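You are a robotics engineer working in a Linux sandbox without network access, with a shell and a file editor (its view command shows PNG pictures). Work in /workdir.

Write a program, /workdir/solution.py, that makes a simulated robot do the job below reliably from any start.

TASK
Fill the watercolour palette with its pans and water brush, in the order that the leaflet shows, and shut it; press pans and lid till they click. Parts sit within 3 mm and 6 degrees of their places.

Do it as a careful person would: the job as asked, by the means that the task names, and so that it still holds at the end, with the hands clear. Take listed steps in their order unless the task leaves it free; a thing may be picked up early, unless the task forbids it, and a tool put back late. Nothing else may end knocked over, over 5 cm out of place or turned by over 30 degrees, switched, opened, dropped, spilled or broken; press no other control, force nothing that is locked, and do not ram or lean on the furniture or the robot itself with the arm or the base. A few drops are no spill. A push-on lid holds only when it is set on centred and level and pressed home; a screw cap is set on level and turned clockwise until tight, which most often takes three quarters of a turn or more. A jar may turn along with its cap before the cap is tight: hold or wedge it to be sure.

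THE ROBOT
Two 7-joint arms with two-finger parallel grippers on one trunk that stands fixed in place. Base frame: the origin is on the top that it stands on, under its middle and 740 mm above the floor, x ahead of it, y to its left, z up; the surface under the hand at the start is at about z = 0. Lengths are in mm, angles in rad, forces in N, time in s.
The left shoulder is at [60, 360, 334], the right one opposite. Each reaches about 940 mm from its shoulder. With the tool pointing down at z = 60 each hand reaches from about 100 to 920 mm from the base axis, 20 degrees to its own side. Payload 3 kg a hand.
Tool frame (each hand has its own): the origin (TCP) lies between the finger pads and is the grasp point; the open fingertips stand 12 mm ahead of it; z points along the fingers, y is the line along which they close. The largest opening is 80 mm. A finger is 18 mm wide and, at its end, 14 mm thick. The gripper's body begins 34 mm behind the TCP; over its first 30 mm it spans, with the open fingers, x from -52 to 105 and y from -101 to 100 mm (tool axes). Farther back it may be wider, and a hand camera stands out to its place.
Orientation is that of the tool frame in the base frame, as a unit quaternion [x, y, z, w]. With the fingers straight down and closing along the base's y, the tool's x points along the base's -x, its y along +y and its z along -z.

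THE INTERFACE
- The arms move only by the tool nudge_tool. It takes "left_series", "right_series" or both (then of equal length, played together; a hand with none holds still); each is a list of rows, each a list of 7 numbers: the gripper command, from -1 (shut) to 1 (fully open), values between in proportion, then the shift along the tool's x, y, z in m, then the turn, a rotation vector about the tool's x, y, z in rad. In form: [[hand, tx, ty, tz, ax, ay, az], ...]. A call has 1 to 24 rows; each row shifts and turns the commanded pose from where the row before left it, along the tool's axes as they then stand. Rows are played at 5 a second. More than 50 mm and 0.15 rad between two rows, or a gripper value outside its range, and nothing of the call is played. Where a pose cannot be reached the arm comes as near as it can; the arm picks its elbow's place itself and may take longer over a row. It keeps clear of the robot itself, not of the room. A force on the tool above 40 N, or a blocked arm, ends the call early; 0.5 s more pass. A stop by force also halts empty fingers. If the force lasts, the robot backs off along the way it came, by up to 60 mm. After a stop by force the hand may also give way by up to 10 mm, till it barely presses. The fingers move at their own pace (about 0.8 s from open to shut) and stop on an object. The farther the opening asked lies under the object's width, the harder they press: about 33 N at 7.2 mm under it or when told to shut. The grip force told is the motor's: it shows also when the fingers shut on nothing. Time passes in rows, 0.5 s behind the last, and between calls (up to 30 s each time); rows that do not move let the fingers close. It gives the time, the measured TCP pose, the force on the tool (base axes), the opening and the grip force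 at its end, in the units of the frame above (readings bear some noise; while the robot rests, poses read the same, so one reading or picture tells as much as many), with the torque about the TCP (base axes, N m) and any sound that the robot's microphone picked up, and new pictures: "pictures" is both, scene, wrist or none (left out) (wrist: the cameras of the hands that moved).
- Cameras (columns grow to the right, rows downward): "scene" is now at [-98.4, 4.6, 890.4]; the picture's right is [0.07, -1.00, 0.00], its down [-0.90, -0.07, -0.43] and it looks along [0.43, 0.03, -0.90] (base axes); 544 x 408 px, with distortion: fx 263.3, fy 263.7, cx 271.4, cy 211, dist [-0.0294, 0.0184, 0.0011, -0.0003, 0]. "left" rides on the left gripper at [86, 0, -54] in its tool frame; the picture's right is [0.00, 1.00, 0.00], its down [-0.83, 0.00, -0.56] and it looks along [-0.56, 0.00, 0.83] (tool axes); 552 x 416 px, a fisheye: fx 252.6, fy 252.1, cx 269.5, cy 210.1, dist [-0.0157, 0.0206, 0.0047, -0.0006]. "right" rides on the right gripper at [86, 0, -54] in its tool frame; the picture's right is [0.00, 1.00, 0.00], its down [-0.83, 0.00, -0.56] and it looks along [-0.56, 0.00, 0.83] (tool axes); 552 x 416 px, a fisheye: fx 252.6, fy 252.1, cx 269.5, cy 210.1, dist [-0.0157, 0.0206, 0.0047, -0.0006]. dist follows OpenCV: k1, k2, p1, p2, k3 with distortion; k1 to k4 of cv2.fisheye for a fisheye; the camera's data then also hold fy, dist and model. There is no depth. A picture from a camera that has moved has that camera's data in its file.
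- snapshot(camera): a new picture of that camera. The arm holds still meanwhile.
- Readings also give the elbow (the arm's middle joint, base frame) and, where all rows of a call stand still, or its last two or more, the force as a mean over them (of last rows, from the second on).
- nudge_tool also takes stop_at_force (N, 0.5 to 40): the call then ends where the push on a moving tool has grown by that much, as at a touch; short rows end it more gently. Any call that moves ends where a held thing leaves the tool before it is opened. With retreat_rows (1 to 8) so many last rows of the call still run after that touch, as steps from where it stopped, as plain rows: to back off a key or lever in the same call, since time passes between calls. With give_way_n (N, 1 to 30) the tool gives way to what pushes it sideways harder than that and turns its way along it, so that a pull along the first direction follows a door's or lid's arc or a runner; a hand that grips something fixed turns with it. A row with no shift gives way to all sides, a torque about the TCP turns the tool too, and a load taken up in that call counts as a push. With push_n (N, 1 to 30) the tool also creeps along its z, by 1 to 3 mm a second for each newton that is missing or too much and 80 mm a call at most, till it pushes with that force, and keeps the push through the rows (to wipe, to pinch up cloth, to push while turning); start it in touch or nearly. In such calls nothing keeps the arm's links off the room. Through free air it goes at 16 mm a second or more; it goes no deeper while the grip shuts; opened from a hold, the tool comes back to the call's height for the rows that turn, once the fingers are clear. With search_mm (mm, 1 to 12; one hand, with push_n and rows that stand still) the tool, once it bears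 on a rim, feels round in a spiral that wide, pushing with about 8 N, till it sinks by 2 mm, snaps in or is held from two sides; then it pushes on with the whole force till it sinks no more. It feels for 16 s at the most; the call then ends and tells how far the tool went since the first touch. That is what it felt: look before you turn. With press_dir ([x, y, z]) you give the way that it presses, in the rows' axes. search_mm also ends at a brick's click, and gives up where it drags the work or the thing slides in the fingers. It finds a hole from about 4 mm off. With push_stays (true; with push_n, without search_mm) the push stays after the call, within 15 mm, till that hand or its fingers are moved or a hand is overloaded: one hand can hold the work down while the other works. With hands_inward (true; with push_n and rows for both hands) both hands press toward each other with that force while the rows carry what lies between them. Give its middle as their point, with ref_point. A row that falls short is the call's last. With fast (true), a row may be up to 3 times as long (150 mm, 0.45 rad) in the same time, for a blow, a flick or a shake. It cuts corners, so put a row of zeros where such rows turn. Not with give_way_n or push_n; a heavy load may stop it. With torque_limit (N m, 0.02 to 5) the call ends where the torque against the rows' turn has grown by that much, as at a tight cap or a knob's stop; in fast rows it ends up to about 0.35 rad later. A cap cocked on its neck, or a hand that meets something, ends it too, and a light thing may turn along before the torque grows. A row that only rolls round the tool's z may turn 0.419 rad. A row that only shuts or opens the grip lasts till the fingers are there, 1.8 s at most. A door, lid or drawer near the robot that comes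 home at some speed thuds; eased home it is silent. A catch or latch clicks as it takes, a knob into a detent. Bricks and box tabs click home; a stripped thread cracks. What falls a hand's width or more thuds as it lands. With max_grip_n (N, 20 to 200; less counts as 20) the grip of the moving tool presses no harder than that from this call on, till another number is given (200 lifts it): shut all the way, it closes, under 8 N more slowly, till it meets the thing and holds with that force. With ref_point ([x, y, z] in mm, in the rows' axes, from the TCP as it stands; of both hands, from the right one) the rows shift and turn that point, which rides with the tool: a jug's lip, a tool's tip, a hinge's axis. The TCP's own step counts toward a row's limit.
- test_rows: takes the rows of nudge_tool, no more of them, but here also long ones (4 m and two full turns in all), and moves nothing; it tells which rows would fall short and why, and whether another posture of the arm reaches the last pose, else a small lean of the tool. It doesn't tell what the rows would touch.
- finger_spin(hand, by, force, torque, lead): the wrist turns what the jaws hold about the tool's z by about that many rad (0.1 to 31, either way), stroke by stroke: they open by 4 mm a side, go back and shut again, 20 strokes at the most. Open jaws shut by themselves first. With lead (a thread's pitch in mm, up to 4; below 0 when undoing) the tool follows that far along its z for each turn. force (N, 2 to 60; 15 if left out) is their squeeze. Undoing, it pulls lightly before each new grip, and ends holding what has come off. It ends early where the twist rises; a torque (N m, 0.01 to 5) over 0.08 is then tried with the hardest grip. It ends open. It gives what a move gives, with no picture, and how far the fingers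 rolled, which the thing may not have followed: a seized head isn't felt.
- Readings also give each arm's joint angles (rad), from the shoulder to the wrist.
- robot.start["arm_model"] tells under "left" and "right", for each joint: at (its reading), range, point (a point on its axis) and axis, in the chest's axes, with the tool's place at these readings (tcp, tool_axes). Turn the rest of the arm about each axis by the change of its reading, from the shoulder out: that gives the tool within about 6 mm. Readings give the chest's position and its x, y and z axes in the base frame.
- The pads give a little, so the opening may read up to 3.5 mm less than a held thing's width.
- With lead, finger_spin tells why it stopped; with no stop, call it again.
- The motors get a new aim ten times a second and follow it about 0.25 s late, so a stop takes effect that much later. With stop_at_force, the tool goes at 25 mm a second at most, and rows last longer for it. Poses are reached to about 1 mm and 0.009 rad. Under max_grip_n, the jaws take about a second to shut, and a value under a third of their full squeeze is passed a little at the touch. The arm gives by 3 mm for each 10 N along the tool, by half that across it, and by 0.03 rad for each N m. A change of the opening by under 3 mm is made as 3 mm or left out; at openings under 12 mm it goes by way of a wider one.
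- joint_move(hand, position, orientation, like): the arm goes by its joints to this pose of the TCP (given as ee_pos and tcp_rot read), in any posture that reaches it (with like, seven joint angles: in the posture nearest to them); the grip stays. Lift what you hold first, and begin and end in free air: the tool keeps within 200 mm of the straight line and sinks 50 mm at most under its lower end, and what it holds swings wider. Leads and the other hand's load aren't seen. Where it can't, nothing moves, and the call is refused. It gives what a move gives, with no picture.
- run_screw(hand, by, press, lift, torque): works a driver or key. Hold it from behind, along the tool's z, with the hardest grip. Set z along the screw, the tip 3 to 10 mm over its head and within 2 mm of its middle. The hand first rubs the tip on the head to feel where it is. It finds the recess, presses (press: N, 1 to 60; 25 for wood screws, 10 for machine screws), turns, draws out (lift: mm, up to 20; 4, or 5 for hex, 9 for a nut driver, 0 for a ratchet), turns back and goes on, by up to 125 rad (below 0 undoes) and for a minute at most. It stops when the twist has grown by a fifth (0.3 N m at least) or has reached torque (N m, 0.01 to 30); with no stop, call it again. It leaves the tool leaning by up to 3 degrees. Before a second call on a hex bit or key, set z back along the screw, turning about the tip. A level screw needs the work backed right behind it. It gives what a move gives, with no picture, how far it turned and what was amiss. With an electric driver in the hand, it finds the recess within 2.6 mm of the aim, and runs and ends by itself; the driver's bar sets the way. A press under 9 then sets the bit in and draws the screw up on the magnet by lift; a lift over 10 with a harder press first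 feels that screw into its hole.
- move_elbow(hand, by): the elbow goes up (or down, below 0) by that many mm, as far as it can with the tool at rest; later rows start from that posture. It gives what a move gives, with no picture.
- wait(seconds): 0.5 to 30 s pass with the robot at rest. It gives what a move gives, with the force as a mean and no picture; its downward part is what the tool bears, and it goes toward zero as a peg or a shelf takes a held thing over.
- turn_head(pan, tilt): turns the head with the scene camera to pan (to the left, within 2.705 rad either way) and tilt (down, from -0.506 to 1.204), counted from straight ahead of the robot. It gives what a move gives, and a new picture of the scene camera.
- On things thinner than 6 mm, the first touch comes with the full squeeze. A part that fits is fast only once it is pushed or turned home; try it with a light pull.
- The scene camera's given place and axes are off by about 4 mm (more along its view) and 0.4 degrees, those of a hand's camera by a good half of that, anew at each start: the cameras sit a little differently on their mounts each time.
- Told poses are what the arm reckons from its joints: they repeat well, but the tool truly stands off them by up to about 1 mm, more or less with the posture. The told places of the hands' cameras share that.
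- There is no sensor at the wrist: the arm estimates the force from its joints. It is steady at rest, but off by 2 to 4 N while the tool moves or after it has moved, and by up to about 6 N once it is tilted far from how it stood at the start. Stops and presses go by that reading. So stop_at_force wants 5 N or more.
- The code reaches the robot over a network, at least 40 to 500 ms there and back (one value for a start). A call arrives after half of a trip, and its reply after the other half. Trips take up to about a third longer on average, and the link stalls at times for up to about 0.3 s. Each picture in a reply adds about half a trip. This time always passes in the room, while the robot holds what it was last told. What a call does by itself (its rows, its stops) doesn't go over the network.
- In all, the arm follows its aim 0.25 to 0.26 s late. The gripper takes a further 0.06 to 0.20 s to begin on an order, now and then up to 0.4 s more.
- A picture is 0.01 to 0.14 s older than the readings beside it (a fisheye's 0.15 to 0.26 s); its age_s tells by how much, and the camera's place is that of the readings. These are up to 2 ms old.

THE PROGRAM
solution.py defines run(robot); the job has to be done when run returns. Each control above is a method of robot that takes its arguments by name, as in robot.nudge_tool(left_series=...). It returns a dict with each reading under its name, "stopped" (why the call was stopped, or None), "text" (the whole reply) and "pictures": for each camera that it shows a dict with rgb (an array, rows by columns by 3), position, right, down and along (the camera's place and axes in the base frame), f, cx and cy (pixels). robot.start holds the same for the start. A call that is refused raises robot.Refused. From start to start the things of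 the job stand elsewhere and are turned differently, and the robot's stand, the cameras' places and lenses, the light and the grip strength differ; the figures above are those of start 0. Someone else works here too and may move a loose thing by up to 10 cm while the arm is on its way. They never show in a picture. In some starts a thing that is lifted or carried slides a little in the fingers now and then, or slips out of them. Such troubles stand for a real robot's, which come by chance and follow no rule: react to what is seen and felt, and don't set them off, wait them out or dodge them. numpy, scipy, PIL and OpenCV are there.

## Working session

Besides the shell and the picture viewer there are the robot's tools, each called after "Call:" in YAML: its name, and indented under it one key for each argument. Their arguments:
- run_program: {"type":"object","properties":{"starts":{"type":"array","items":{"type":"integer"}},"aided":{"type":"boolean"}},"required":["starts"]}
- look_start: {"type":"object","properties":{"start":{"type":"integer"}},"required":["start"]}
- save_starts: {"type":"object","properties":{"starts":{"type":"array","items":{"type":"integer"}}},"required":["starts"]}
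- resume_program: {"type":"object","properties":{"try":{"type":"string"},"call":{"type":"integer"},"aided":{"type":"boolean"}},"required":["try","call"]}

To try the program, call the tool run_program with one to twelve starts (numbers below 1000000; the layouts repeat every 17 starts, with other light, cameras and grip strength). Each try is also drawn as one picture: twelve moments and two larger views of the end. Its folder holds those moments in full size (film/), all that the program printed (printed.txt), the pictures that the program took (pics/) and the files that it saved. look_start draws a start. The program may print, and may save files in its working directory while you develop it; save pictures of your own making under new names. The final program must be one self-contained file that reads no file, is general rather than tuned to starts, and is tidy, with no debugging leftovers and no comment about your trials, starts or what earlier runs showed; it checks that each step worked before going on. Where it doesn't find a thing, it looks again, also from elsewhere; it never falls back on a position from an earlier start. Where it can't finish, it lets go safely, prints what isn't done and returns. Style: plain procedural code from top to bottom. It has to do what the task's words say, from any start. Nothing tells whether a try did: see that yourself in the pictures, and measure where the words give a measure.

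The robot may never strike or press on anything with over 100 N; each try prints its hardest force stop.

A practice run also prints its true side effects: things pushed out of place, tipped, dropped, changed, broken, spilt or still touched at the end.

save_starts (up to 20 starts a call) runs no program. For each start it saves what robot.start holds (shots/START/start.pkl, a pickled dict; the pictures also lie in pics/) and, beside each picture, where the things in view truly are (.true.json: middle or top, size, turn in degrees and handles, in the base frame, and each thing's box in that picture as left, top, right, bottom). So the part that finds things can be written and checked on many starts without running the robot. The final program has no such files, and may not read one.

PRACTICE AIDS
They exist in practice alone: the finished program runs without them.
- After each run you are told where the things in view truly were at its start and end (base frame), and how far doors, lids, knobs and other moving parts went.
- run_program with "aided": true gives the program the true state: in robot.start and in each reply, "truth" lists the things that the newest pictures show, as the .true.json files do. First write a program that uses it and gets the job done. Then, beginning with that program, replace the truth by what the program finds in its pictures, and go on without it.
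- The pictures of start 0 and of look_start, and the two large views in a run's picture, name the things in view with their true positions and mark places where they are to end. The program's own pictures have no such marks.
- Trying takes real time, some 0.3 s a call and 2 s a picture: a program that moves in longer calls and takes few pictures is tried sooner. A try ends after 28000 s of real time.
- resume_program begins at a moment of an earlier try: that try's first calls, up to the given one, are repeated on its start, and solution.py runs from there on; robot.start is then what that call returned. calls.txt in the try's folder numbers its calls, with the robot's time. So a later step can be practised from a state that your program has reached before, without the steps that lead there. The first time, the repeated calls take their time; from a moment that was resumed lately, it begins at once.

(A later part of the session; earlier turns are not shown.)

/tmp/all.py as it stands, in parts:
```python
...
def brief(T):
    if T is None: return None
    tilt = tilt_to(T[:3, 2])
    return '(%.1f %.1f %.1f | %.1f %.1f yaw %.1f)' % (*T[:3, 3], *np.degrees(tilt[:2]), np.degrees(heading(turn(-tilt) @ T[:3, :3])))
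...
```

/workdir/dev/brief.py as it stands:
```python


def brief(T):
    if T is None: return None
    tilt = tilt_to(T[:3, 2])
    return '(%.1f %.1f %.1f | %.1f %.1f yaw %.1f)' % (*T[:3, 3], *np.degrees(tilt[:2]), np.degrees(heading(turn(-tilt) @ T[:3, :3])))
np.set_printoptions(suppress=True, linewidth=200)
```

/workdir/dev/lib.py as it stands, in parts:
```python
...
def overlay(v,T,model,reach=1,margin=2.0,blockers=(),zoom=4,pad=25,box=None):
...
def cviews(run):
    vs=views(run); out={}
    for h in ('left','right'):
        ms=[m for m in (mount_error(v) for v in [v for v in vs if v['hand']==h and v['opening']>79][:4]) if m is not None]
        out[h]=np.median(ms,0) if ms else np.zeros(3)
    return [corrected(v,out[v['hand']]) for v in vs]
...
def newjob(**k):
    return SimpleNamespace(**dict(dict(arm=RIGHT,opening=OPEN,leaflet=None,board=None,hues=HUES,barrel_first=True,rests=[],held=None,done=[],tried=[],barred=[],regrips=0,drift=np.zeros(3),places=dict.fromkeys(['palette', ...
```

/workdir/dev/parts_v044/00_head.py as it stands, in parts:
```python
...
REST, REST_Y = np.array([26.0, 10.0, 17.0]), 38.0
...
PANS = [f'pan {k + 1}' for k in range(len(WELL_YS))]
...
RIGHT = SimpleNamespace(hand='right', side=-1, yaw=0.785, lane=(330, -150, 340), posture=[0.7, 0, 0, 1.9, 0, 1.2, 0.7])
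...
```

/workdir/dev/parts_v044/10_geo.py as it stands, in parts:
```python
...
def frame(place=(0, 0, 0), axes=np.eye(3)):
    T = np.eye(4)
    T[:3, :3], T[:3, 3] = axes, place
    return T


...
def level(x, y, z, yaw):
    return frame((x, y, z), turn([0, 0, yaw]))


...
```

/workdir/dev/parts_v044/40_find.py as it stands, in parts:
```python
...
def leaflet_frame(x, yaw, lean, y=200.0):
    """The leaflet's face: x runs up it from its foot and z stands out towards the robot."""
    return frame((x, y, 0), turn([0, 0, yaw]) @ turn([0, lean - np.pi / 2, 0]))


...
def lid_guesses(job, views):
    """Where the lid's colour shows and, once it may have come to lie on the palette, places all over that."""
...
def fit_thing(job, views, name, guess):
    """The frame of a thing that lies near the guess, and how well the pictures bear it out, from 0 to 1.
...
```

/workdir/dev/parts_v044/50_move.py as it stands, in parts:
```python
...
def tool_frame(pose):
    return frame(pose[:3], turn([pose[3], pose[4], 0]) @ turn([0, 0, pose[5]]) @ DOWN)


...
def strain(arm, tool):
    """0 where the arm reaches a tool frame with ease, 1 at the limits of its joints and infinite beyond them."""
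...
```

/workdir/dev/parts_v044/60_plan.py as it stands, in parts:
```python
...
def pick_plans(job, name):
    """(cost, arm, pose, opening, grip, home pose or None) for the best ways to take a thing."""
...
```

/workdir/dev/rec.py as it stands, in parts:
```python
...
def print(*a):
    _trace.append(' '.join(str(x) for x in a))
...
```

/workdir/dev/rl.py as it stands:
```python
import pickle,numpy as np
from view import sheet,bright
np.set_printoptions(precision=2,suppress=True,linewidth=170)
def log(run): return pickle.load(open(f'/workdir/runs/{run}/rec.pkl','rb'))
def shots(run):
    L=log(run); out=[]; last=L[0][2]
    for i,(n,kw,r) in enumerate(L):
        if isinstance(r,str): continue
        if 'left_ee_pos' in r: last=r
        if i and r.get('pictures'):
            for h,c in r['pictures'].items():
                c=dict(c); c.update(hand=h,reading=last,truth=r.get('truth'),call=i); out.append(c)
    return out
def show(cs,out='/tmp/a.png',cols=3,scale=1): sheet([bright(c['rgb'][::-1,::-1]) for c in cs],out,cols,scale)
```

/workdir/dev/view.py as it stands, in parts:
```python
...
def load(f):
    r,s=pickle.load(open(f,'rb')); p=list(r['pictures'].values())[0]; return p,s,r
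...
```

View /tmp/a.png

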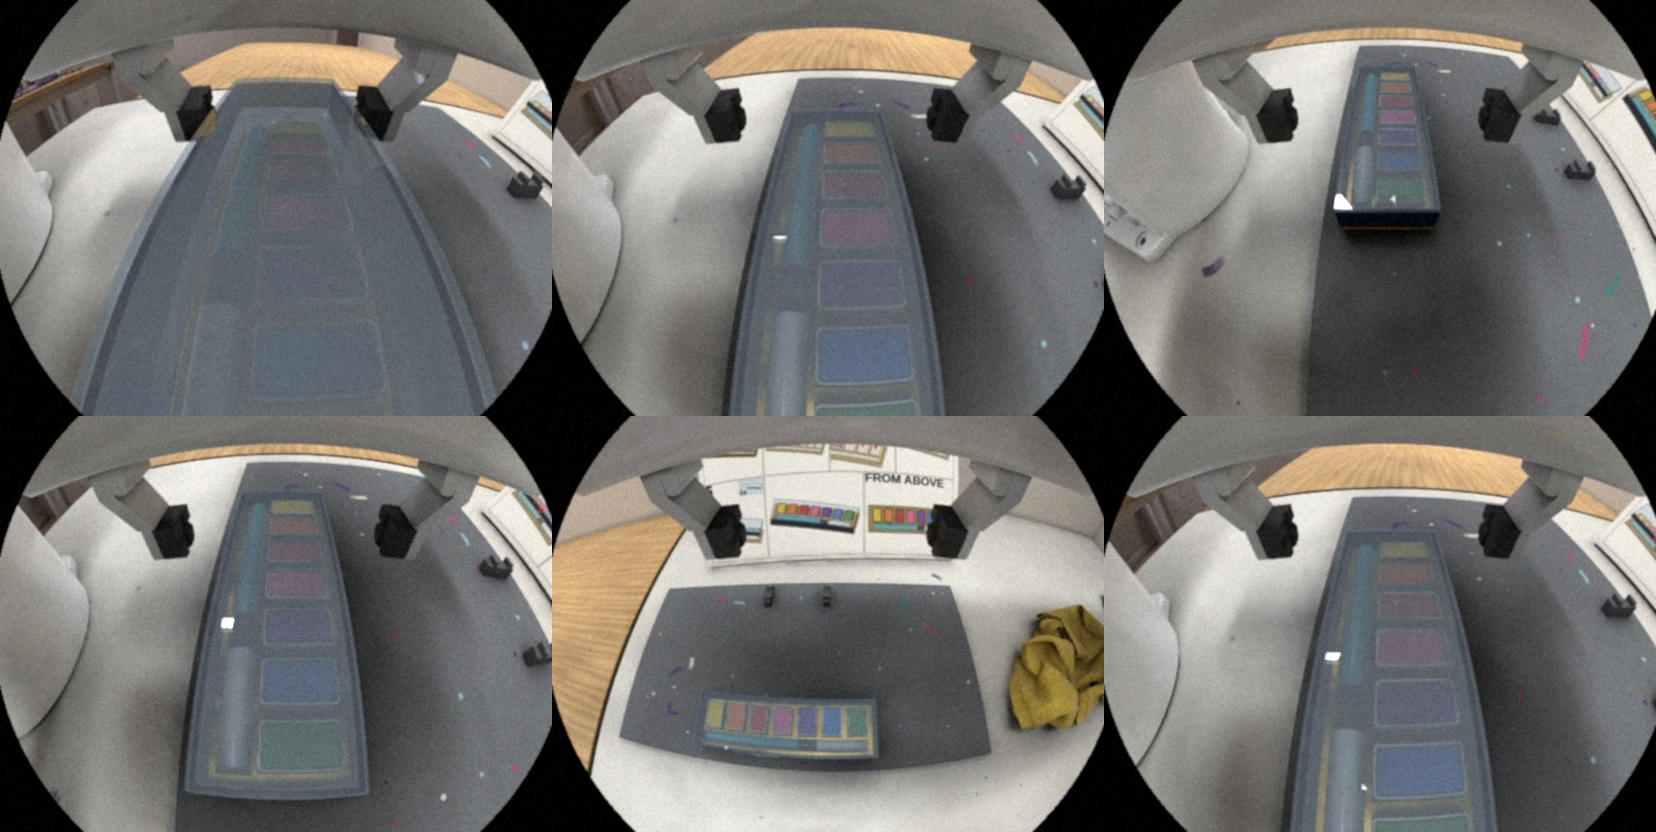

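View /tmp/b.png

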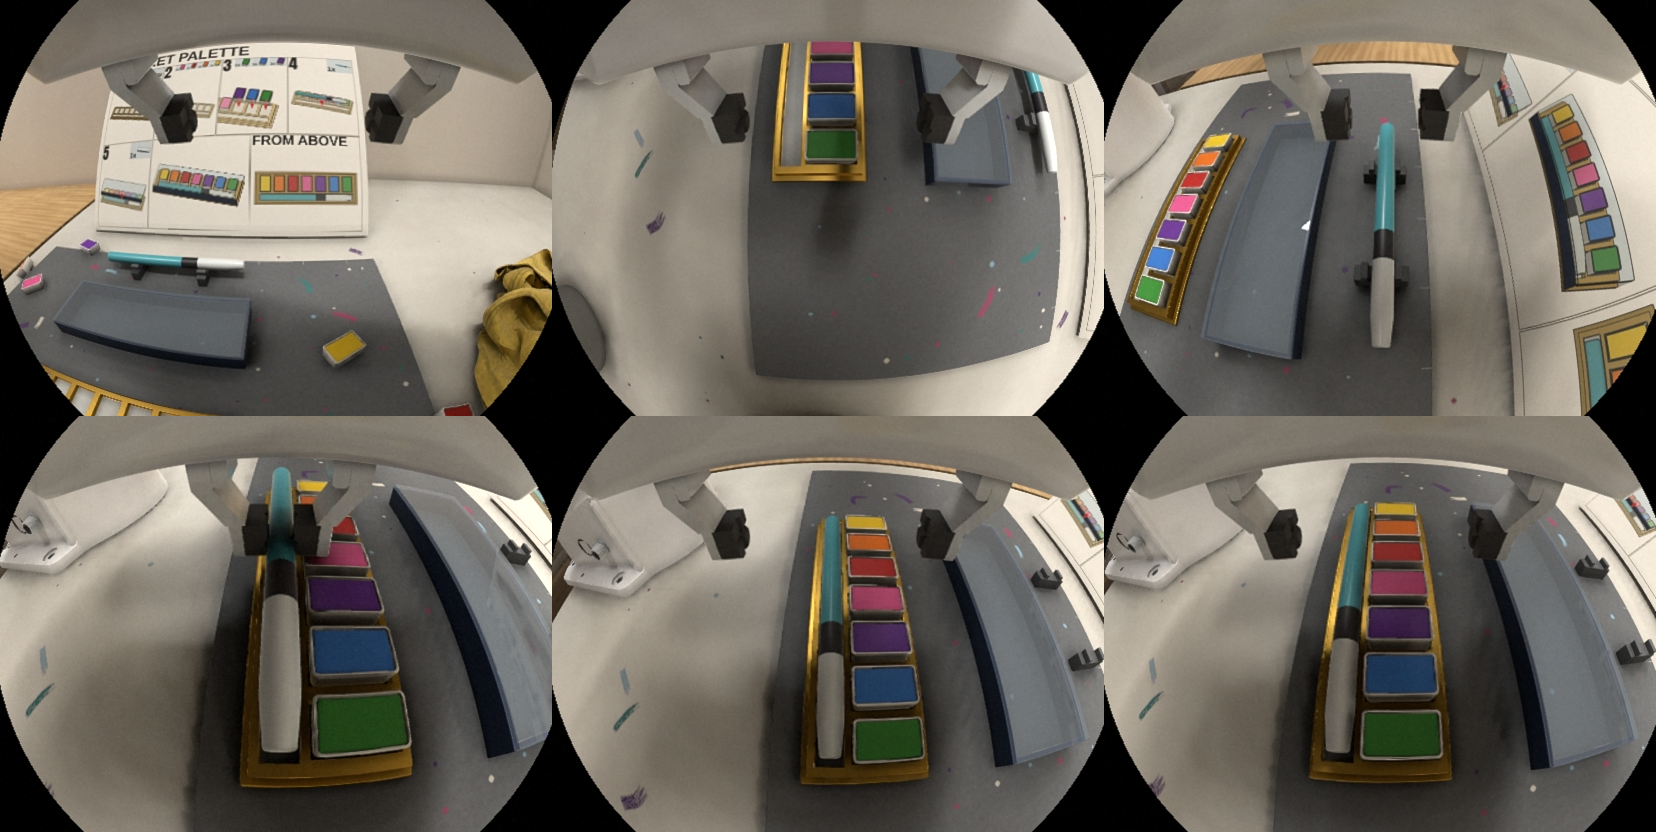

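```bash
cd /workdir/dev; cat calls.py; python - <<'E'
import pickle,numpy as np
L=pickle.load(open('/workdir/runs/044_start401/rec.pkl','rb'))
for i in range(555,668):
    n,kw,r=L[i]
    if isinstance(r,str): print(i,n,r[:200]); continue
    if n=='test_rows':
        t=r['text']; 
        print(i,n,t[:170] if 'fall short' in t else 'ok')
    elif n in('move_elbow','nudge_tool','joint_move'):
        print(i,n,r['right_ee_pos'],'elbow',r['right_elbow'],np.round(r['right_joint angles'],2),'L elbow',r['left_elbow'], [l for l in r['text'].split('\n') if 'reach' in l or 'short' in l][:1] )
E
```

```text
import sys; from rl import *
from scipy.spatial.transform import Rotation
L=log(sys.argv[1]); a,b=int(sys.argv[2]),int(sys.argv[3])
for i in range(a,b):
    n,kw,r=L[i]
    if isinstance(r,str): print(i,n,'REFUSED',r[:150]); continue
    if n=='nudge_tool':
        h='left' if 'left_series' in kw else 'right'; rows=np.array(kw[h+'_series'])
        print(i,h[0],len(rows),'g%.0f'%((rows[-1,0]+1)*40),(rows[:,1:4].sum(0)*1000).round(1),{k:v for k,v in kw.items() if 'series' not in k} or '','->',r[h+'_ee_pos'],'F',r[h+'_force'],'w',r[h+'_gripper_width'],'j',np.round(r[h+'_joint angles'],2).tolist() if len(sys.argv)>4 else '',(r['stopped'] or '')[:90],'SNAP' if 'snap' in r['text'] else '')
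    else: print(i,n, r['text'][:200] if n=='test_rows' and 'short' in r['text'] else '')
555 nudge_tool [269.2, 318.8, 65.8] elbow [195.1, -75.1, 421.0] [ 1.02  1.07  0.44  1.13 -0.48  1.3  -0.08] L elbow [-89.9, 410.2, 620.1] []
558 test_rows ok
559 test_rows ok
560 test_rows ok
561 nudge_tool [436.2, 315.9, 98.5] elbow [276.0, -145.2, 451.1] [ 0.65  0.98  0.53  1.39 -0.45  0.67 -0.33] L elbow [-89.9, 410.2, 620.1] []
564 nudge_tool [436.3, 325.2, 59.8] elbow [277.0, -131.9, 419.0] [ 0.68  1.08  0.51  1.3  -0.46  0.66 -0.35] L elbow [-89.9, 410.2, 620.1] []
567 nudge_tool [437.2, 331.8, 34.1] elbow [276.0, -122.9, 395.9] [ 0.71  1.15  0.49  1.22 -0.46  0.65 -0.36] L elbow [-90.0, 409.0, 620.0] []
568 nudge_tool [437.1, 331.8, 34.3] elbow [275.9, -123.2, 397.0] [ 0.71  1.15  0.49  1.23 -0.46  0.65 -0.36] L elbow [-90.0, 410.0, 620.0] []
569 nudge_tool [436.1, 331.4, 56.9] elbow [275.1, -127.1, 412.1] [ 0.7   1.1   0.5   1.26 -0.45  0.67 -0.35] L elbow [-90.0, 410.0, 620.0] []
572 test_rows ok
573 nudge_tool [247.4, 334.3, 59.2] elbow [263.0, -131.0, 449.0] [ 0.68  1.01  0.68  1.6  -0.34  0.59 -0.2 ] L elbow [-89.9, 409.0, 619.9] []
576 nudge_tool [247.2, 331.6, 57.0] elbow [268.1, -136.3, 450.0] [ 0.65  1.    0.69  1.65 -0.34  0.49 -0.2 ] L elbow [-90.1, 410.0, 620.1] []
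579 nudge_tool [246.8, 332.1, 46.7] elbow [268.1, -133.0, 443.0] [ 0.66  1.02  0.68  1.64 -0.34  0.48 -0.2 ] L elbow [-89.9, 408.7, 620.1] []
582 nudge_tool [246.5, 331.6, 44.5] elbow [267.9, -131.9, 441.9] [ 0.66  1.03  0.68  1.63 -0.34  0.5  -0.2 ] L elbow [-89.9, 408.7, 620.1] []
583 nudge_tool [246.9, 331.5, 44.6] elbow [267.9, -131.9, 441.9] [ 0.66  1.03  0.68  1.63 -0.34  0.5  -0.2 ] L elbow [-89.9, 408.7, 620.1] []
584 nudge_tool [246.7, 330.9, 75.7] elbow [265.9, -140.8, 462.0] [ 0.64  0.97  0.71  1.66 -0.32  0.53 -0.2 ] L elbow [-90.0, 409.9, 619.8] []
585 test_rows ok
586 test_rows ok
587 nudge_tool [247.8, 399.2, 79.3] elbow [217.8, -79.9, 392.8] [ 0.91  1.18  0.62  1.06 -0.29  0.99 -0.22] L elbow [-90.0, 409.1, 619.9] []
590 move_elbow [247.9, 399.4, 78.8] elbow [190.2, -69.9, 407.0] [ 1.06  1.1   0.34  1.07  0.02  0.97 -0.35] L elbow [-90.0, 409.1, 619.9] ['right hand out of reach, approached as far as the arm can: row 1']
591 test_rows ok
592 test_rows ok
593 test_rows ok
594 nudge_tool [261.4, 420.0, 62.1] elbow [165.9, -61.1, 413.0] [ 1.18  1.08  0.19  1.18 -0.13  0.64 -0.23] L elbow [-90.0, 409.1, 619.9] []
597 test_rows ok
598 nudge_tool [359.3, 401.2, 92.2] elbow [201.8, -76.9, 412.9] [ 1.05  1.08  0.21  1.1  -0.12  0.73 -0.37] L elbow [-89.0, 409.9, 620.0] []
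601 nudge_tool [360.6, 411.4, 51.8] elbow [199.9, -66.9, 364.9] [ 1.07  1.23  0.21  0.92 -0.12  0.78 -0.37] L elbow [-90.0, 409.0, 620.0] []
604 nudge_tool [360.2, 419.7, 27.9] elbow [194.1, -62.0, 323.9] [ 1.1   1.35  0.21  0.75 -0.12  0.82 -0.39] L elbow [-90.0, 409.0, 620.0] []
605 nudge_tool [360.6, 419.6, 28.0] elbow [194.1, -62.0, 323.9] [ 1.1   1.35  0.21  0.75 -0.12  0.82 -0.39] L elbow [-90.0, 409.0, 620.0] []
606 nudge_tool [360.7, 419.2, 65.4] elbow [196.9, -65.0, 360.1] [ 1.08  1.24  0.21  0.85 -0.12  0.82 -0.38] L elbow [-90.0, 409.0, 620.0] []
609 test_rows ok
610 nudge_tool [261.3, 420.7, 63.3] elbow [163.0, -60.0, 412.8] [ 1.2   1.08  0.17  1.17 -0.11  0.65 -0.25] L elbow [-90.0, 409.0, 620.0] []
613 nudge_tool [260.3, 419.7, 52.0] elbow [163.1, -59.2, 409.2] [ 1.2   1.09  0.17  1.18 -0.11  0.61 -0.25] L elbow [-90.0, 409.0, 620.0] []
616 nudge_tool [260.2, 419.5, 46.4] elbow [164.2, -58.1, 402.9] [ 1.2   1.1   0.17  1.16 -0.11  0.64 -0.25] L elbow [-90.0, 409.0, 620.0] []
617 test_rows right hand would fall short: row 1, 2 (row 1: the arm would meet the robot's body; short by 6.0 mm and 0.122 rad; another posture of the arm reaches the last pose)
618 test_rows right hand would fall short: row 1, 2, 3 (row 1: the arm would meet the other arm; short by 6.0 mm and 0.105 rad; another posture of the arm reaches the last pose)
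619 test_rows ok
620 nudge_tool [264.9, 414.8, 50.7] elbow [182.8, -66.9, 408.1] [ 1.1   1.09  0.27  1.21 -0.04  0.6  -0.34] L elbow [-90.0, 409.0, 620.0] []
621 nudge_tool [266.6, 414.6, 51.5] elbow [183.0, -67.1, 409.9] [ 1.1   1.09  0.26  1.21 -0.04  0.6  -0.33] L elbow [-90.0, 409.0, 620.0] []
622 nudge_tool [265.2, 415.2, 41.7] elbow [183.9, -65.0, 401.1] [ 1.1   1.12  0.27  1.19 -0.04  0.6  -0.35] L elbow [-90.0, 409.0, 620.0] []
623 nudge_tool [266.3, 420.0, 40.0] elbow [181.1, -61.9, 394.1] [ 1.12  1.14  0.26  1.14 -0.04  0.62 -0.33] L elbow [-90.0, 409.0, 620.0] []
624 nudge_tool [264.6, 421.2, 36.5] elbow [177.9, -60.1, 384.8] [ 1.13  1.17  0.25  1.09 -0.04  0.68 -0.33] L elbow [-90.0, 409.0, 620.0] []
625 nudge_tool [261.9, 421.5, 36.6] elbow [176.9, -60.1, 386.1] [ 1.14  1.16  0.25  1.09 -0.05  0.68 -0.32] L elbow [-90.0, 409.0, 620.0] []
626 nudge_tool [258.1, 422.1, 33.5] elbow [172.9, -58.0, 389.0] [ 1.15  1.15  0.25  1.12 -0.24  0.64 -0.18] L elbow [-90.0, 409.0, 620.0] []
627 nudge_tool [258.2, 422.0, 32.6] elbow [172.0, -58.2, 388.1] [ 1.15  1.16  0.25  1.12 -0.24  0.64 -0.18] L elbow [-90.0, 409.0, 620.0] []
628 nudge_tool [258.2, 422.1, 32.2] elbow [172.9, -57.9, 387.0] [ 1.15  1.16  0.25  1.12 -0.24  0.64 -0.18] L elbow [-90.0, 409.0, 620.0] []
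629 nudge_tool [258.2, 422.2, 32.1] elbow [172.9, -57.9, 387.0] [ 1.15  1.16  0.25  1.12 -0.24  0.64 -0.18] L elbow [-90.0, 409.0, 620.0] []
630 nudge_tool [257.8, 422.4, 32.0] elbow [240.0, -87.1, 331.8] [ 0.77  1.44  1.    1.05 -1.18  0.9   0.14] L elbow [-90.0, 409.0, 620.0] []
631 nudge_tool [257.8, 422.4, 32.0] elbow [240.0, -87.1, 331.8] [ 0.77  1.44  1.    1.05 -1.18  0.9   0.14] L elbow [-90.0, 409.0, 620.0] []
632 nudge_tool [257.8, 422.5, 32.0] elbow [240.0, -87.1, 331.8] [ 0.77  1.44  1.    1.05 -1.18  0.9   0.14] L elbow [-90.0, 409.0, 620.0] []
633 nudge_tool [257.8, 422.5, 32.0] elbow [240.0, -87.1, 331.8] [ 0.77  1.44  1.    1.05 -1.18  0.9   0.14] L elbow [-90.0, 409.0, 620.0] []
634 nudge_tool [257.8, 422.5, 32.0] elbow [240.0, -87.1, 331.8] [ 0.77  1.44  1.    1.05 -1.18  0.9   0.14] L elbow [-90.0, 409.0, 620.0] []
635 nudge_tool [257.8, 422.5, 32.0] elbow [240.0, -87.1, 331.8] [ 0.77  1.44  1.    1.05 -1.18  0.9   0.14] L elbow [-90.0, 409.0, 620.0] ["right hand out of reach, approached as far as the arm can: row 1 (row 1: the arm would meet the robot's body; short by 3.0 mm and 0.0 rad)"]
636 nudge_tool [257.7, 422.5, 32.3] elbow [240.1, -87.9, 331.9] [ 0.77  1.44  1.    1.05 -1.18  0.9   0.14] L elbow [-90.0, 409.0, 620.0] []
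637 nudge_tool [257.2, 422.5, 66.0] elbow [255.1, -98.0, 329.0] [ 0.69  1.5   1.22  1.09 -1.39  1.04  0.18] L elbow [-90.0, 409.0, 620.0] []
638 move_elbow [257.2, 422.2, 65.9] elbow [162.0, -59.9, 414.0] [ 1.2   1.07  0.18  1.17 -0.12  0.65 -0.23] L elbow [-90.0, 409.0, 620.0] ['right hand out of reach, approached as far as the arm can: row 1']
639 test_rows right hand would fall short: row 2, 3 (row 2: the arm would meet the other arm; short by 21.0 mm and 0.175 rad; no clear posture reaches the last pose from here; it does 
640 test_rows right hand would fall short: row 4, 5 (row 4: the arm would meet the other arm; short by 8.0 mm and 0.0 rad; no clear posture reaches the last pose from here; it does wit
641 move_elbow [257.2, 422.1, 65.6] elbow [162.0, -59.9, 414.0] [ 1.2   1.07  0.18  1.17 -0.12  0.65 -0.22] L elbow [-90.0, 409.0, 620.0] ['right hand out of reach, approached as far as the arm can: row 1']
642 test_rows ok
643 test_rows ok
644 nudge_tool [257.7, 420.3, 62.7] elbow [165.0, -54.8, 388.0] [ 1.18  1.16  0.24  0.99 -0.23  0.88 -0.18] L elbow [-90.0, 409.0, 620.0] []
647 move_elbow [257.7, 420.4, 62.8] elbow [165.0, -54.8, 388.0] [ 1.18  1.16  0.24  0.99 -0.23  0.88 -0.18] L elbow [-90.0, 409.0, 620.0] ['right hand out of reach, approached as far as the arm can: row 1']
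648 test_rows right hand would fall short: row 7, 8, 9 (row 7: the arm would meet the robot's body; short by 4.0 mm and 0.0 rad; no clear posture reaches the last pose from here; it do
649 move_elbow [257.7, 420.4, 62.8] elbow [165.0, -54.8, 388.0] [ 1.18  1.16  0.24  0.99 -0.23  0.88 -0.18] L elbow [-90.0, 409.0, 620.0] ['right hand out of reach, approached as far as the arm can: row 1']
650 test_rows ok
651 test_rows ok
652 nudge_tool [257.6, 305.3, 92.5] elbow [174.9, -107.8, 507.0] [ 1.07  0.76  0.25  1.6  -0.24  0.8  -0.15] L elbow [-90.0, 409.0, 620.0] []
655 test_rows ok
656 test_rows ok
657 nudge_tool [260.1, 390.8, 60.9] elbow [166.1, -57.9, 400.1] [ 1.17  1.12  0.24  1.03 -0.25  1.01 -0.17] L elbow [-90.0, 409.0, 620.0] []
660 move_elbow [260.2, 390.7, 60.9] elbow [166.9, -58.9, 400.8] [ 1.17  1.12  0.24  1.03 -0.24  1.01 -0.17] L elbow [-89.1, 409.2, 620.0] ['right hand out of reach, approached as far as the arm can: row 1']
661 test_rows ok
662 nudge_tool [260.2, 390.7, 60.9] elbow [166.9, -58.9, 400.8] [ 1.17  1.12  0.24  1.03 -0.24  1.01 -0.17] L elbow [-89.1, 409.2, 620.0] []
663 test_rows ok
664 nudge_tool [260.2, 389.9, 63.1] elbow [167.2, -59.0, 403.0] [ 1.17  1.11  0.24  1.04 -0.24  1.01 -0.17] L elbow [-89.1, 409.2, 620.0] []
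665 nudge_tool [259.4, 390.9, 59.5] elbow [165.9, -58.1, 400.1] [ 1.17  1.12  0.24  1.03 -0.25  1.01 -0.17] L elbow [-89.1, 409.2, 620.0] ["right hand out of reach, approached as far as the arm can: row 1 (row 1: the arm would meet the robot's body; short by 10.0 mm and 0.0 rad)"]
666 nudge_tool [259.5, 390.8, 59.4] elbow [165.9, -58.1, 400.1] [ 1.17  1.12  0.24  1.03 -0.25  1.01 -0.17] L elbow [-89.1, 409.2, 620.0] []
667 nudge_tool [259.8, 390.3, 67.2] elbow [213.1, -75.1, 377.1] [ 0.9   1.25  0.77  1.   -0.81  1.15  0.02] L elbow [-89.1, 409.2, 620.0] []
```

```bash
cd /workdir/dev; grep -h "plan lid" ../runs/04[14]_start{401,402,405}/trace.txt ../runs/0{39,41}_start*/trace.txt 2>/dev/null| cut -c1-140 | awk '$6>300' | head -30; cat lib.py; grep -n "refit lid\|refit palette" ../runs/044_start401/trace.txt | head -8 | cut -c1-150; sed -n 1,14p ../runs/044_start401/trace.txt | cut -c1-200
```

```text
plan lid right 2.76 [359.45 416.87  28.78   0.26  -0.     1.58] 80 [261.06 418.23  32.06   0.27   0.     1.57]    [pic 97 call 596] refit pa
plan lid right 5.44 [258.35 305.51  30.65  -0.     0.     1.57] 80 None
plan lid right 5.94 [258.36 306.02  30.39  -0.    -0.     1.56] 80 None
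plan lid right 6.44 [258.09 305.83  30.5   -0.     0.     1.56] 80 None
plan lid right 2.86 [358.93 417.12  28.42   0.26  -0.     1.57] 80 [260.6  418.98  32.27   0.27   0.     1.57]    [pic 76 call 489] refit pa
plan lid right 2.8 [358.95 417.55  29.35   0.27  -0.02   1.57] 80 [260.13 418.7   31.98   0.26   0.     1.57]    [pic 69 call 437] refit pal
plan lid right 2.8 [357.9  417.66  28.43   0.27  -0.02   1.58] 80 [260.43 419.12  31.9    0.27   0.     1.57]    [pic 72 call 464] refit pal
plan lid right 2.61 [360.09 416.78  28.6    0.27  -0.     1.57] 80 [261.33 419.11  32.12   0.26   0.01   1.57]    [pic 72 call 469] refit pa
plan lid right 2.15 [359.13 401.48  27.43   0.14  -0.05   1.58] 80 [261.59 404.36  31.58   0.13   0.     1.57]    [pic 67 call 426] refit pa
plan lid right 3.3 [360.49 417.2   28.41   0.26  -0.     1.57] 80 [261.03 419.36  32.49   0.27   0.     1.57]    [pic 69 call 437] refit pal
plan lid right 2.99 [357.92 417.04  27.76   0.27  -0.02   1.58] 80 [259.94 418.29  31.43   0.26   0.01   1.57]    [pic 76 call 491] refit pa
plan lid right 2.33 [353.86 337.41  26.89   0.13  -0.02   1.58] 80 [259.56 418.77  30.2    0.14  -0.     1.57]    [pic 85 call 552] refit pa
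plan lid right 2.54 [358.19 418.15  28.45   0.27  -0.03   1.58] 80 [261.16 420.18  32.11   0.26   0.01   1.57]    [pic 82 call 539] refit pa
plan lid right 2.1 [359.48 400.4   27.95   0.14  -0.05   1.58] 80 [262.14 402.67  31.44   0.13   0.     1.57]    [pic 72 call 490] refit pal
plan lid right 3.2 [360.8  416.72  28.32   0.26  -0.     1.57] 80 [262.01 417.83  32.01   0.27  -0.     1.57]    [pic 74 call 501] refit pal
plan lid right 2.86 [358.53 417.38  27.4    0.27  -0.03   1.58] 80 [260.01 419.02  31.92   0.26   0.01   1.57]    [pic 68 call 440] refit pa
plan lid right 2.82 [358.05 417.22  28.25   0.26  -0.01   1.57] 80 [260.29 419.53  31.76   0.26   0.     1.57]    [pic 82 call 525] refit pa
plan lid right 2.61 [360.33 419.71  29.83   0.27  -0.     1.57] 80 [262.03 421.3   32.46   0.27   0.01   1.58]    [pic 80 call 519] refit pa
plan lid right 4.56 [361.   374.95  27.72   0.13  -0.     1.57] 80 None
plan lid right 1.07 [360.94 331.33  26.89   0.    -0.     1.57] 80 [261.97 393.61  29.79   0.01   0.     1.58]    [pic 86 call 552] refit pa
plan lid right 1.63 [360.63 332.54  27.16   0.02  -0.05   1.57] 80 [261.98 393.84  30.54   0.01   0.     1.58]    [pic 92 call 584] refit pa
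plan lid right 2.68 [359.06 417.37  27.5    0.26  -0.     1.57] 80 [261.66 417.65  31.38   0.26   0.     1.57]    [pic 85 call 541] refit pa
import glob
_src=''.join(open(f).read() for f in sorted(glob.glob('/workdir/dev/parts/*.py'))+['/workdir/dev/brief.py'])
exec(compile(_src,'/tmp/all.py','exec')); open('/tmp/all.py','w').write(_src)
from rl import *
from PIL import Image
def dev(c):
    r=c['reading']; h=c['hand']
    return develop(c,r[h+'_gripper_width'])
def views(run): return [dev(c) for c in shots(run) if c['hand']!='scene']
def truths(vs):
    T={}
    for v in vs:
        for t in v['truth'] or []: T[(t['name'],tuple(t['centre']))]=t
    return list(T.values())
def ruled(im,xs,ys,g=10):
    im=np.ascontiguousarray(bright(im))
    for i in range(1,len(xs)):
        if xs[i]//g!=xs[i-1]//g: cv2.line(im,(0,i),(8,i),(0,255,0)); cv2.putText(im,str(int(round(xs[i]))),(10,i+4),0,0.35,(0,255,0))
    for i in range(1,len(ys)):
        if ys[i]//g!=ys[i-1]//g: cv2.line(im,(i,0),(i,8),(0,255,0)); cv2.putText(im,str(int(round(ys[i]))),(i-8,18),0,0.35,(0,255,0))
    return im
def old(f):
    import view as V
    c,s,r=V.load(f); c=dict(c); c.update(hand='right',reading=s,truth=r.get('truth')); return dev(c)
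def overlay(v,T,model,reach=1,margin=2.0,blockers=(),zoom=4,pad=25,box=None):
    sm=model(apply(np.linalg.inv(T),v['eye'])); e=find_edges(v,T,sm,reach,blockers,margin)
    im=(255*np.clip(v['rgb']/np.percentile(v['rgb'],98),0,1)**0.75).astype(np.uint8)
    im=cv2.resize(im,None,fx=zoom,fy=zoom,interpolation=cv2.INTER_CUBIC)
    px=project(v,apply(T,sm[:,:3]))
    if e is not None:
        for p,c in zip(e[1],e[4]): cv2.circle(im,tuple(((p+0.5)*zoom-0.5).round().astype(int)),2 if zoom>2 else 1,(255,0,0) if c>0.06 else (0,0,255),-1)
        for p in project(v,apply(T,e[0])): cv2.circle(im,tuple(((p+0.5)*zoom-0.5).round().astype(int)),1,(0,255,0),-1)
    lo=np.maximum((px.min(0)-pad)*zoom,0).astype(int); hi=((px.max(0)+pad)*zoom).astype(int)
    if box: c=(px.mean(0)*zoom).astype(int); lo=np.maximum(c-np.array(box)//2,0); hi=lo+box
    return im[lo[1]:hi[1],lo[0]:hi[0]][::-1,::-1]
def corrected(v,m): return moved_view(v,frame(v['tool'][:3,:3]@m))
def cviews(run):
    vs=views(run); out={}
    for h in ('left','right'):
        ms=[m for m in (mount_error(v) for v in [v for v in vs if v['hand']==h and v['opening']>79][:4]) if m is not None]
        out[h]=np.median(ms,0) if ms else np.zeros(3)
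    return [corrected(v,out[v['hand']]) for v in vs]
HUES=dict(zip(PANS,np.radians([50,24,1,-27,-93,-145,121])))
def newjob(**k):
    return SimpleNamespace(**dict(dict(arm=RIGHT,opening=OPEN,leaflet=None,board=None,hues=HUES,barrel_first=True,rests=[],held=None,done=[],tried=[],barred=[],regrips=0,drift=np.zeros(3),places=dict.fromkeys(['palette','lid','brush',*PANS])),**k))
5:   refit palette 0 True (260.0 388.9 10.5 | 0.1 -0.0 yaw 0.2)
6:   refit lid 0 True (360.5 389.2 15.3 | 0.4 -3.3 yaw 0.3)
29:   refit palette 0.78 False (261.0 390.3 12.3 | -0.1 0.2 yaw 0.3)
31:   refit palette 0.7 False (261.1 390.4 12.0 | -0.2 0.0 yaw 0.3)
35:      [pic 20 call 104] refit palette 0.72 False (261.1 390.1 12.4 | -0.1 0.2 yaw 0.3)
53:   refit palette 0.75 False (260.8 390.9 12.1 | -0.2 0.1 yaw 0.3)
55:   refit palette 0.75 False (260.7 391.0 12.0 | -0.1 0.1 yaw 0.3)
58:      [pic 30 call 164] refit palette 0.76 False (261.0 390.4 12.1 | 0.2 0.1 yaw 0.3)
      [pic 0 call 7]
mount right [-2.74486947  1.08897578  0.23174174] 0 0
      [pic 1 call 11]    [pic 2 call 15]    [pic 3 call 19]    [pic 4 call 23]    [pic 5 call 27]    [pic 6 call 31]    [pic 7 call 35]    [pic 8 call 39]    [pic 9 call 43]    [pic 10 call 47]    [pi
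leaflet 11 (529.0 200.0 0.0 | 1.5 -67.8 yaw 1.3) [  50.   24.    0.  -28.  -92. -145.  122.] True
   refit palette 0 True (260.0 388.9 10.5 | 0.1 -0.0 yaw 0.2)
   refit lid 0 True (360.5 389.2 15.3 | 0.4 -3.3 yaw 0.3)
   refit brush 0 True (436.2 389.4 24.6 | 0.1 -0.0 yaw 0.0)
   refit pan 1 0 True (439.2 189.2 12.1 | -0.0 0.0 yaw -34.5)
   refit pan 2 0 False None
   refit pan 3 0 True (455.2 274.2 12.1 | -0.0 0.0 yaw 8.1)
   refit pan 4 0 False None
   refit pan 5 0 True (204.7 520.6 10.9 | 8.2 -34.4 yaw -72.0)
   refit pan 6 0 True (222.7 574.2 12.0 | -0.0 -0.0 yaw 60.5)
   refit pan 7 0 False None
```

```bash
cd /workdir/dev; cat > t45.py <<'E'
from lib import *
job=newjob(board=level(340,390,3,0),leaflet=leaflet_frame(529,0.02,0.39))
job.done=PANS+['brush']
job.places={'palette':level(261,390.4,11,0),'lid':level(360.5,389.2,16,0)}
job.rests=[(level(436,390,24,0)@frame((0,y,-9.5)),REST) for y in (REST_Y,-REST_Y)]
for p in sorted(pick_plans(job,'lid'),key=lambda p:p[0])[:25]:
    c,arm,pose,op,grip,home=p
    print(round(c,2),arm.hand,pose.round(2),op,None if home is None else home.round(2),round(strain(arm,tool_frame(pose)),2),None if home is None else round(strain(arm,tool_frame(home)),2))
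for y in (330,345,360,375,390,405,420):
    print(y,[[round(float(strain(RIGHT,tool_frame(np.array([x,y,29,t,0,1.57])))),2) for t in (0,0.13,0.26,0.39)] for x in (260,360)])
E
python t45.py
```

```text
2.93 right [360.5  417.2   28.92   0.26  -0.     1.57] 80 [261.   418.4   31.92   0.26  -0.     1.57] 0.83 0.0
3.33 right [360.5  417.2   28.92   0.26  -0.     1.57] 72 [261.   418.4   31.92   0.26  -0.     1.57] 0.83 0.0
4.14 right [360.5  372.2   28.07   0.13  -0.     1.57] 80 None 0.04 None
4.25 right [360.5  359.2   27.     0.    -0.     1.57] 80 None 0.31 None
4.26 right [360.5  387.2   28.92   0.26  -0.     1.57] 80 None 0.0 None
4.28 right [360.5  339.2   27.     0.    -0.     1.57] 80 None 0.0 None
4.29 right [360.5  387.2   28.07   0.13  -0.     1.57] 80 None 0.44 None
4.35 right [360.5  357.2   28.07   0.13  -0.     1.57] 80 None 0.0 None
4.51 right [360.5  372.2   28.92   0.26  -0.     1.57] 80 None 0.0 None
4.53 right [360.5  324.2   27.     0.    -0.     1.57] 80 None 0.0 None
4.54 right [360.5  372.2   28.07   0.13  -0.     1.57] 72 None 0.04 None
4.65 right [360.5  359.2   27.     0.    -0.     1.57] 72 None 0.31 None
4.66 right [360.5  387.2   28.92   0.26  -0.     1.57] 72 None 0.0 None
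4.66 right [360.5  387.2   29.53   0.39  -0.     1.57] 80 None 0.0 None
4.68 right [360.5  339.2   27.     0.    -0.     1.57] 72 None 0.0 None
4.68 right [360.5  337.2   28.07   0.13  -0.     1.57] 80 None 0.0 None
4.69 right [360.5  387.2   28.07   0.13  -0.     1.57] 72 None 0.44 None
4.72 right [360.5  402.2   28.92   0.26  -0.     1.57] 80 None 0.21 None
4.75 right [360.5  357.2   28.07   0.13  -0.     1.57] 72 None 0.0 None
4.76 right [360.5  357.2   28.92   0.26  -0.     1.57] 80 None 0.0 None
4.78 right [360.5  309.2   27.     0.    -0.     1.57] 80 None 0.0 None
4.85 left [360.5  391.2   28.92  -0.26  -0.     1.57] 80 None 0.25 None
4.91 right [360.5  372.2   28.92   0.26  -0.     1.57] 72 None 0.0 None
4.91 right [360.5  402.2   29.53   0.39  -0.     1.57] 80 None 0.0 None
4.91 right [360.5  372.2   29.53   0.39  -0.     1.57] 80 None 0.0 None
330 [[0.0, 0.0, 0.0, 0.0], [0.0, 0.0, 0.0, 0.0]]
345 [[0.0, 0.0, 0.0, 0.0], [0.01, 0.0, 0.0, 0.0]]
360 [[0.0, 0.0, 0.0, 0.0], [0.32, 0.0, 0.0, 0.0]]
375 [[0.0, 0.0, 0.0, 0.0], [inf, 0.08, 0.0, 0.0]]
390 [[0.19, 0.0, 0.0, 0.0], [inf, 0.55, 0.01, 0.0]]
405 [[0.84, 0.02, 0.0, 0.0], [inf, inf, 0.3, 0.0]]
420 [[inf, 0.39, 0.0, 0.0], [inf, inf, 1.0, 0.2]]
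```

```bash
cd /workdir/dev; cat > t46.py <<'E'
from lib import *
job=newjob(board=level(340,390,3,0),leaflet=leaflet_frame(529,0.02,0.39))
job.done=PANS+['brush']
job.places={'palette':level(258.5,392.5,11,0),'lid':level(258.5,392.5,19,0)}
vs=cviews('044_start401')
for i in range(103,117):
    v=vs[i]
    T,m=fit_thing(job,[v],'lid',job.places['lid'])
    fits=sorted((fit_thing(job,[v],'lid',g) for g in lid_guesses(job,[v])),key=lambda f:-f[1])
    print(i,v['tool'][:3,3].round(0),round(m,2),brief(T),'| found',round(fits[0][1],2),brief(fits[0][0]))
ims=[overlay(vs[i],T,lid_edges,1.2,zoom=2,box=(800,800)) for i,T in ((103,level(258.5,392.5,19.5,0)),(103,level(258.5,355.5,19.5,0)))]
h=min(i.shape[0] for i in ims)
Image.fromarray(np.hstack([i[:h] for i in ims])).save('/tmp/o.png')
E
python t46.py
```

```text
103 [259. 420.  63.] 0.49 (258.7 393.7 19.2 | 0.0 -0.0 yaw -0.2) | found 0.53 (258.4 355.2 19.9 | -0.1 0.0 yaw -0.1)
104 [259. 305.  92.] 0.7 (258.5 393.1 19.2 | 0.1 -0.0 yaw -0.3) | found 0.66 (258.5 392.3 20.4 | 0.0 -0.0 yaw -0.3)
105 [261. 391.  61.] 0.61 (258.3 392.5 19.1 | 0.1 0.0 yaw -0.2) | found 0.57 (258.3 392.5 19.6 | 0.1 0.0 yaw -0.2)
106 [299. 169. 220.] 0.64 (257.2 390.8 19.6 | 0.0 -0.1 yaw -0.3) | found 0.68 (256.7 389.4 22.0 | -0.1 -0.0 yaw -0.3)
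107 [299. 339. 220.] 0.71 (257.5 391.7 19.4 | -0.0 -0.1 yaw -0.3) | found 0.74 (257.0 392.0 21.9 | -0.1 -0.0 yaw -0.3)
108 [257. 420.  66.] 0.5 (258.5 393.1 19.0 | -0.0 -0.0 yaw -0.4) | found 0.53 (258.1 356.3 19.8 | -0.1 -0.0 yaw -0.4)
109 [255. 290.  95.] 0.92 (257.7 391.9 18.2 | 0.0 0.0 yaw -0.3) | found 0.92 (257.7 391.9 17.2 | -0.7 0.0 yaw -0.3)
110 [257. 419.  66.] 0.54 (259.0 394.5 18.9 | -0.0 0.0 yaw -0.3) | found 0.56 (258.6 355.8 19.5 | -0.1 -0.0 yaw -0.4)
111 [257. 305.  96.] 0.7 (258.4 392.6 19.7 | 0.2 0.0 yaw -0.2) | found 0.68 (258.3 391.9 20.9 | 0.1 0.0 yaw -0.2)
112 [257. 420.  66.] 0.55 (258.7 393.6 18.9 | -0.1 0.0 yaw -0.3) | found 0.55 (258.3 355.7 19.8 | -0.1 0.0 yaw -0.2)
113 [256. 290.  96.] 0.9 (257.6 392.6 18.6 | 0.0 -0.0 yaw -0.3) | found 0.78 (257.8 393.3 19.9 | 0.2 -0.0 yaw -0.4)
114 [257. 420.  65.] 0.53 (258.6 392.5 19.0 | -0.0 -0.0 yaw -0.3) | found 0.59 (258.3 355.6 19.6 | -0.1 0.0 yaw -0.4)
115 [257. 305.  96.] 0.71 (258.4 393.1 19.2 | 0.2 -0.0 yaw -0.3) | found 0.67 (258.4 392.3 20.5 | 0.1 -0.0 yaw -0.3)
116 [257. 421.  66.] 0.62 (258.5 394.6 18.9 | 0.0 -0.0 yaw -0.3) | found 0.58 (258.4 393.3 19.5 | 0.1 -0.0 yaw -0.3)
```

View /tmp/o.png

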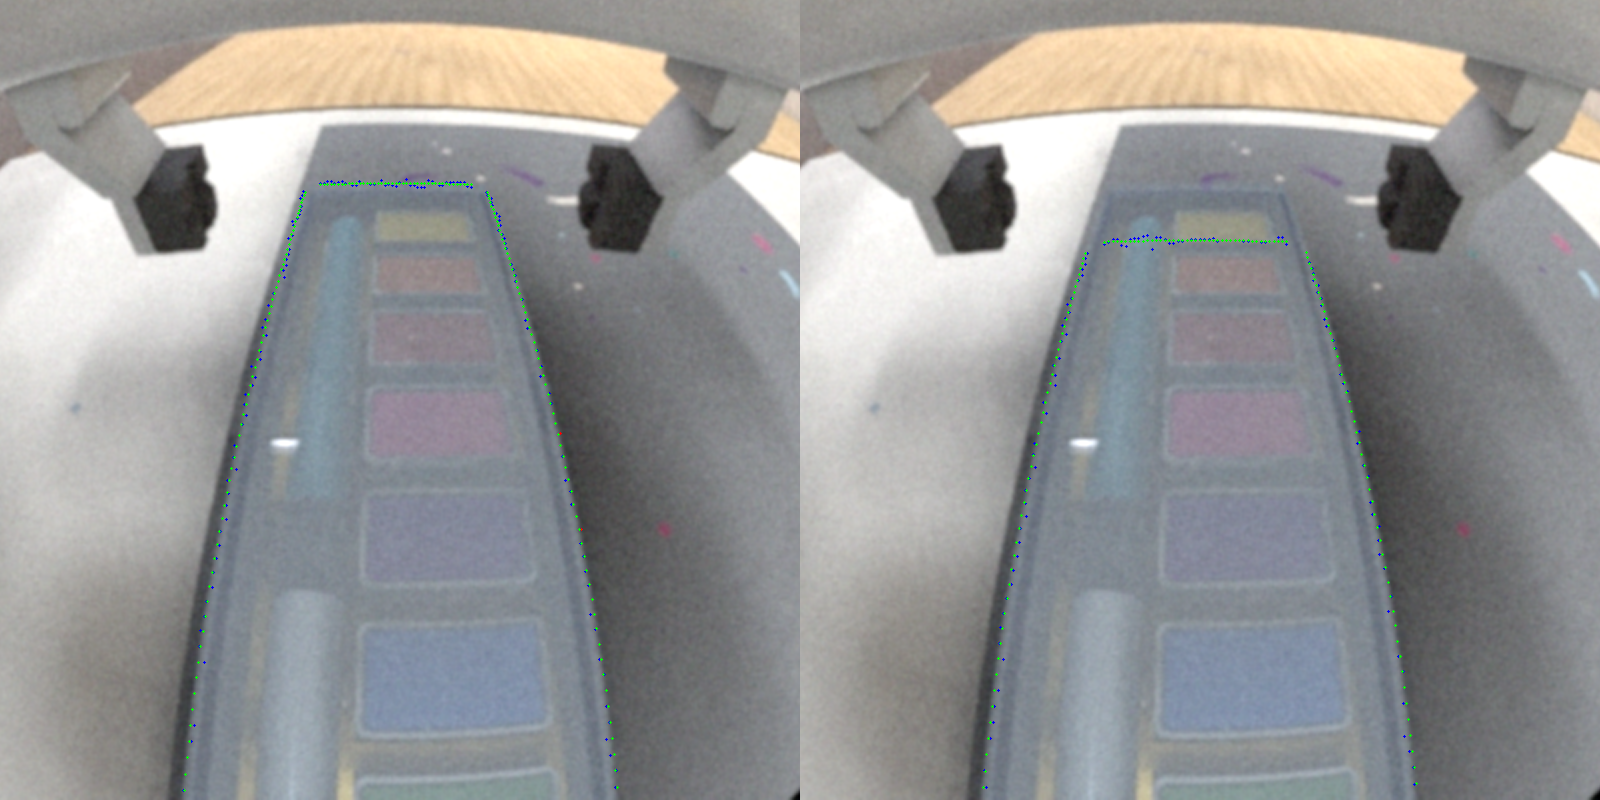

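```bash
cd /workdir/runs; for d in 03[159]_* 04[14]_*; do grep -B1 "sits lid" $d/trace.txt | grep -o "refit lid [0-9.]* [A-Za-z]*" | head -1 | awk -v d=$d '{printf "%s:%s%s ", substr(d,10), $3, ($4=="True"?"*":"")}'; done; echo; grep -h "sits lid" 03[159]_*/trace.txt 04[14]_*/trace.txt | tr -d '(' | awk '{printf "%s,%s,%s ", $3,$4,$5}'
```

```text
205:0.84 206:0.92 209:0.77 210:0.87 211:0.73 212:0.9 213:0.91 214:0.76 215:0.73 217:0.85 218:0.7 220:0.75 221:0.87 224:0.77 225:0.8 226:0.76 227:0.81 229:0.75 231:0.66 232:0.81 233:0.81 234:0.9 235:0.73 236:0.83 238:0.89 239:0.89 243:0.84 246:0.79 249:0.86 251:0.54 252:0.59 260:0.85 265:0.85 266:0.68 269:0.8 240:0.82 241:0.85 244:0.7 245:0.78 247:0.8 250:0.88 253:0.83 254:0.78 282:0.76 283:0.77 286:0.74 400:0.74 401:0.59 402:0.85 403:0.91 404:0.82 405:0.73 406:0.79 407:0.69 408:0.87 409:0.89 410:0.8 411:0.88 
-0.7,-0.9,-0.9 -0.0,0.1,-1.0 0.5,-0.1,-0.8 0.3,0.4,-0.8 0.8,-0.3,-0.2 -0.5,0.2,2.7 0.1,-0.2,3.0 0.3,-0.2,2.9 0.3,-0.1,2.8 0.4,-0.4,2.9 0.4,-0.3,2.8 -0.7,-0.9,2.9 -0.6,-0.9,2.9 -0.0,-0.8,1.9 0.2,-0.0,-0.9 0.8,-0.2,-1.0 0.3,0.5,-0.2 0.5,1.1,-0.3 0.5,0.7,2.9 1.4,0.3,2.9 0.4,-1.1,-0.6 0.5,0.8,-0.2 -1.0,0.1,-0.6 -0.1,-0.3,-0.6 -0.7,0.2,-0.6 -0.2,-0.1,-0.8 0.6,-0.8,0.2 -1.0,-0.1,-0.9 -0.3,-0.1,-0.6 -0.2,-1.4,1.0 -0.4,2.5,0.6 -0.6,1.5,1.1 -0.0,-0.4,-0.2 0.1,0.1,-1.1 -0.1,0.1,-0.8 -0.8,-0.1,0.1 -0.7,0.6,0.4 -0.5,0.8,0.4 -0.5,0.9,0.4 -0.6,1.6,0.3 -0.4,0.1,0.5 -0.5,0.5,0.3 -0.6,0.5,0.4 -0.3,1.3,0.3 -0.5,-0.9,0.3 -0.3,1.2,0.3 -0.5,0.0,0.4 -0.5,1.1,0.2 -0.4,0.8,0.3 -0.3,0.2,0.3 -0.6,-0.1,0.5 -0.3,0.9,0.4 -0.5,-2.7,0.4 -0.6,0.4,0.5 -0.4,0.8,0.5 0.1,0.3,-1.0 -0.2,-0.2,-0.9 0.0,-0.2,-1.2 0.1,0.5,0.1 -0.0,0.1,-0.9 -0.2,-0.2,-0.3 0.1,-0.0,-0.8 -0.1,1.0,-0.1 -0.1,-1.1,-0.3 0.0,-0.4,-0.2 0.3,1.0,-0.3 0.6,2.2,-0.2 0.4,-0.3,-0.7 0.8,0.1,-0.6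 0.1,-0.1,-0.5 -0.3,-0.1,-0.7 -0.1,-0.4,-0.8 0.1,-0.1,-0.9 0.5,0.5,-1.0 0.5,0.0,-1.2 0.4,1.7,-0.3 -0.1,-0.0,0.0 0.1,-0.2,-0.2 -0.1,-0.5,-1.2 -0.7,-0.3,0.9 -0.4,1.4,0.8 0.0,-0.9,-0.5 -0.1,0.1,-1.0 -0.2,-0.4,-0.6 0.0,0.1,-0.5 0.1,0.1,-0.7 0.1,-0.0,-0.9 -0.4,-0.0,-0.9 -0.2,0.0,-1.1 -0.1,0.1,-0.8 0.1,0.2,-0.8 
```

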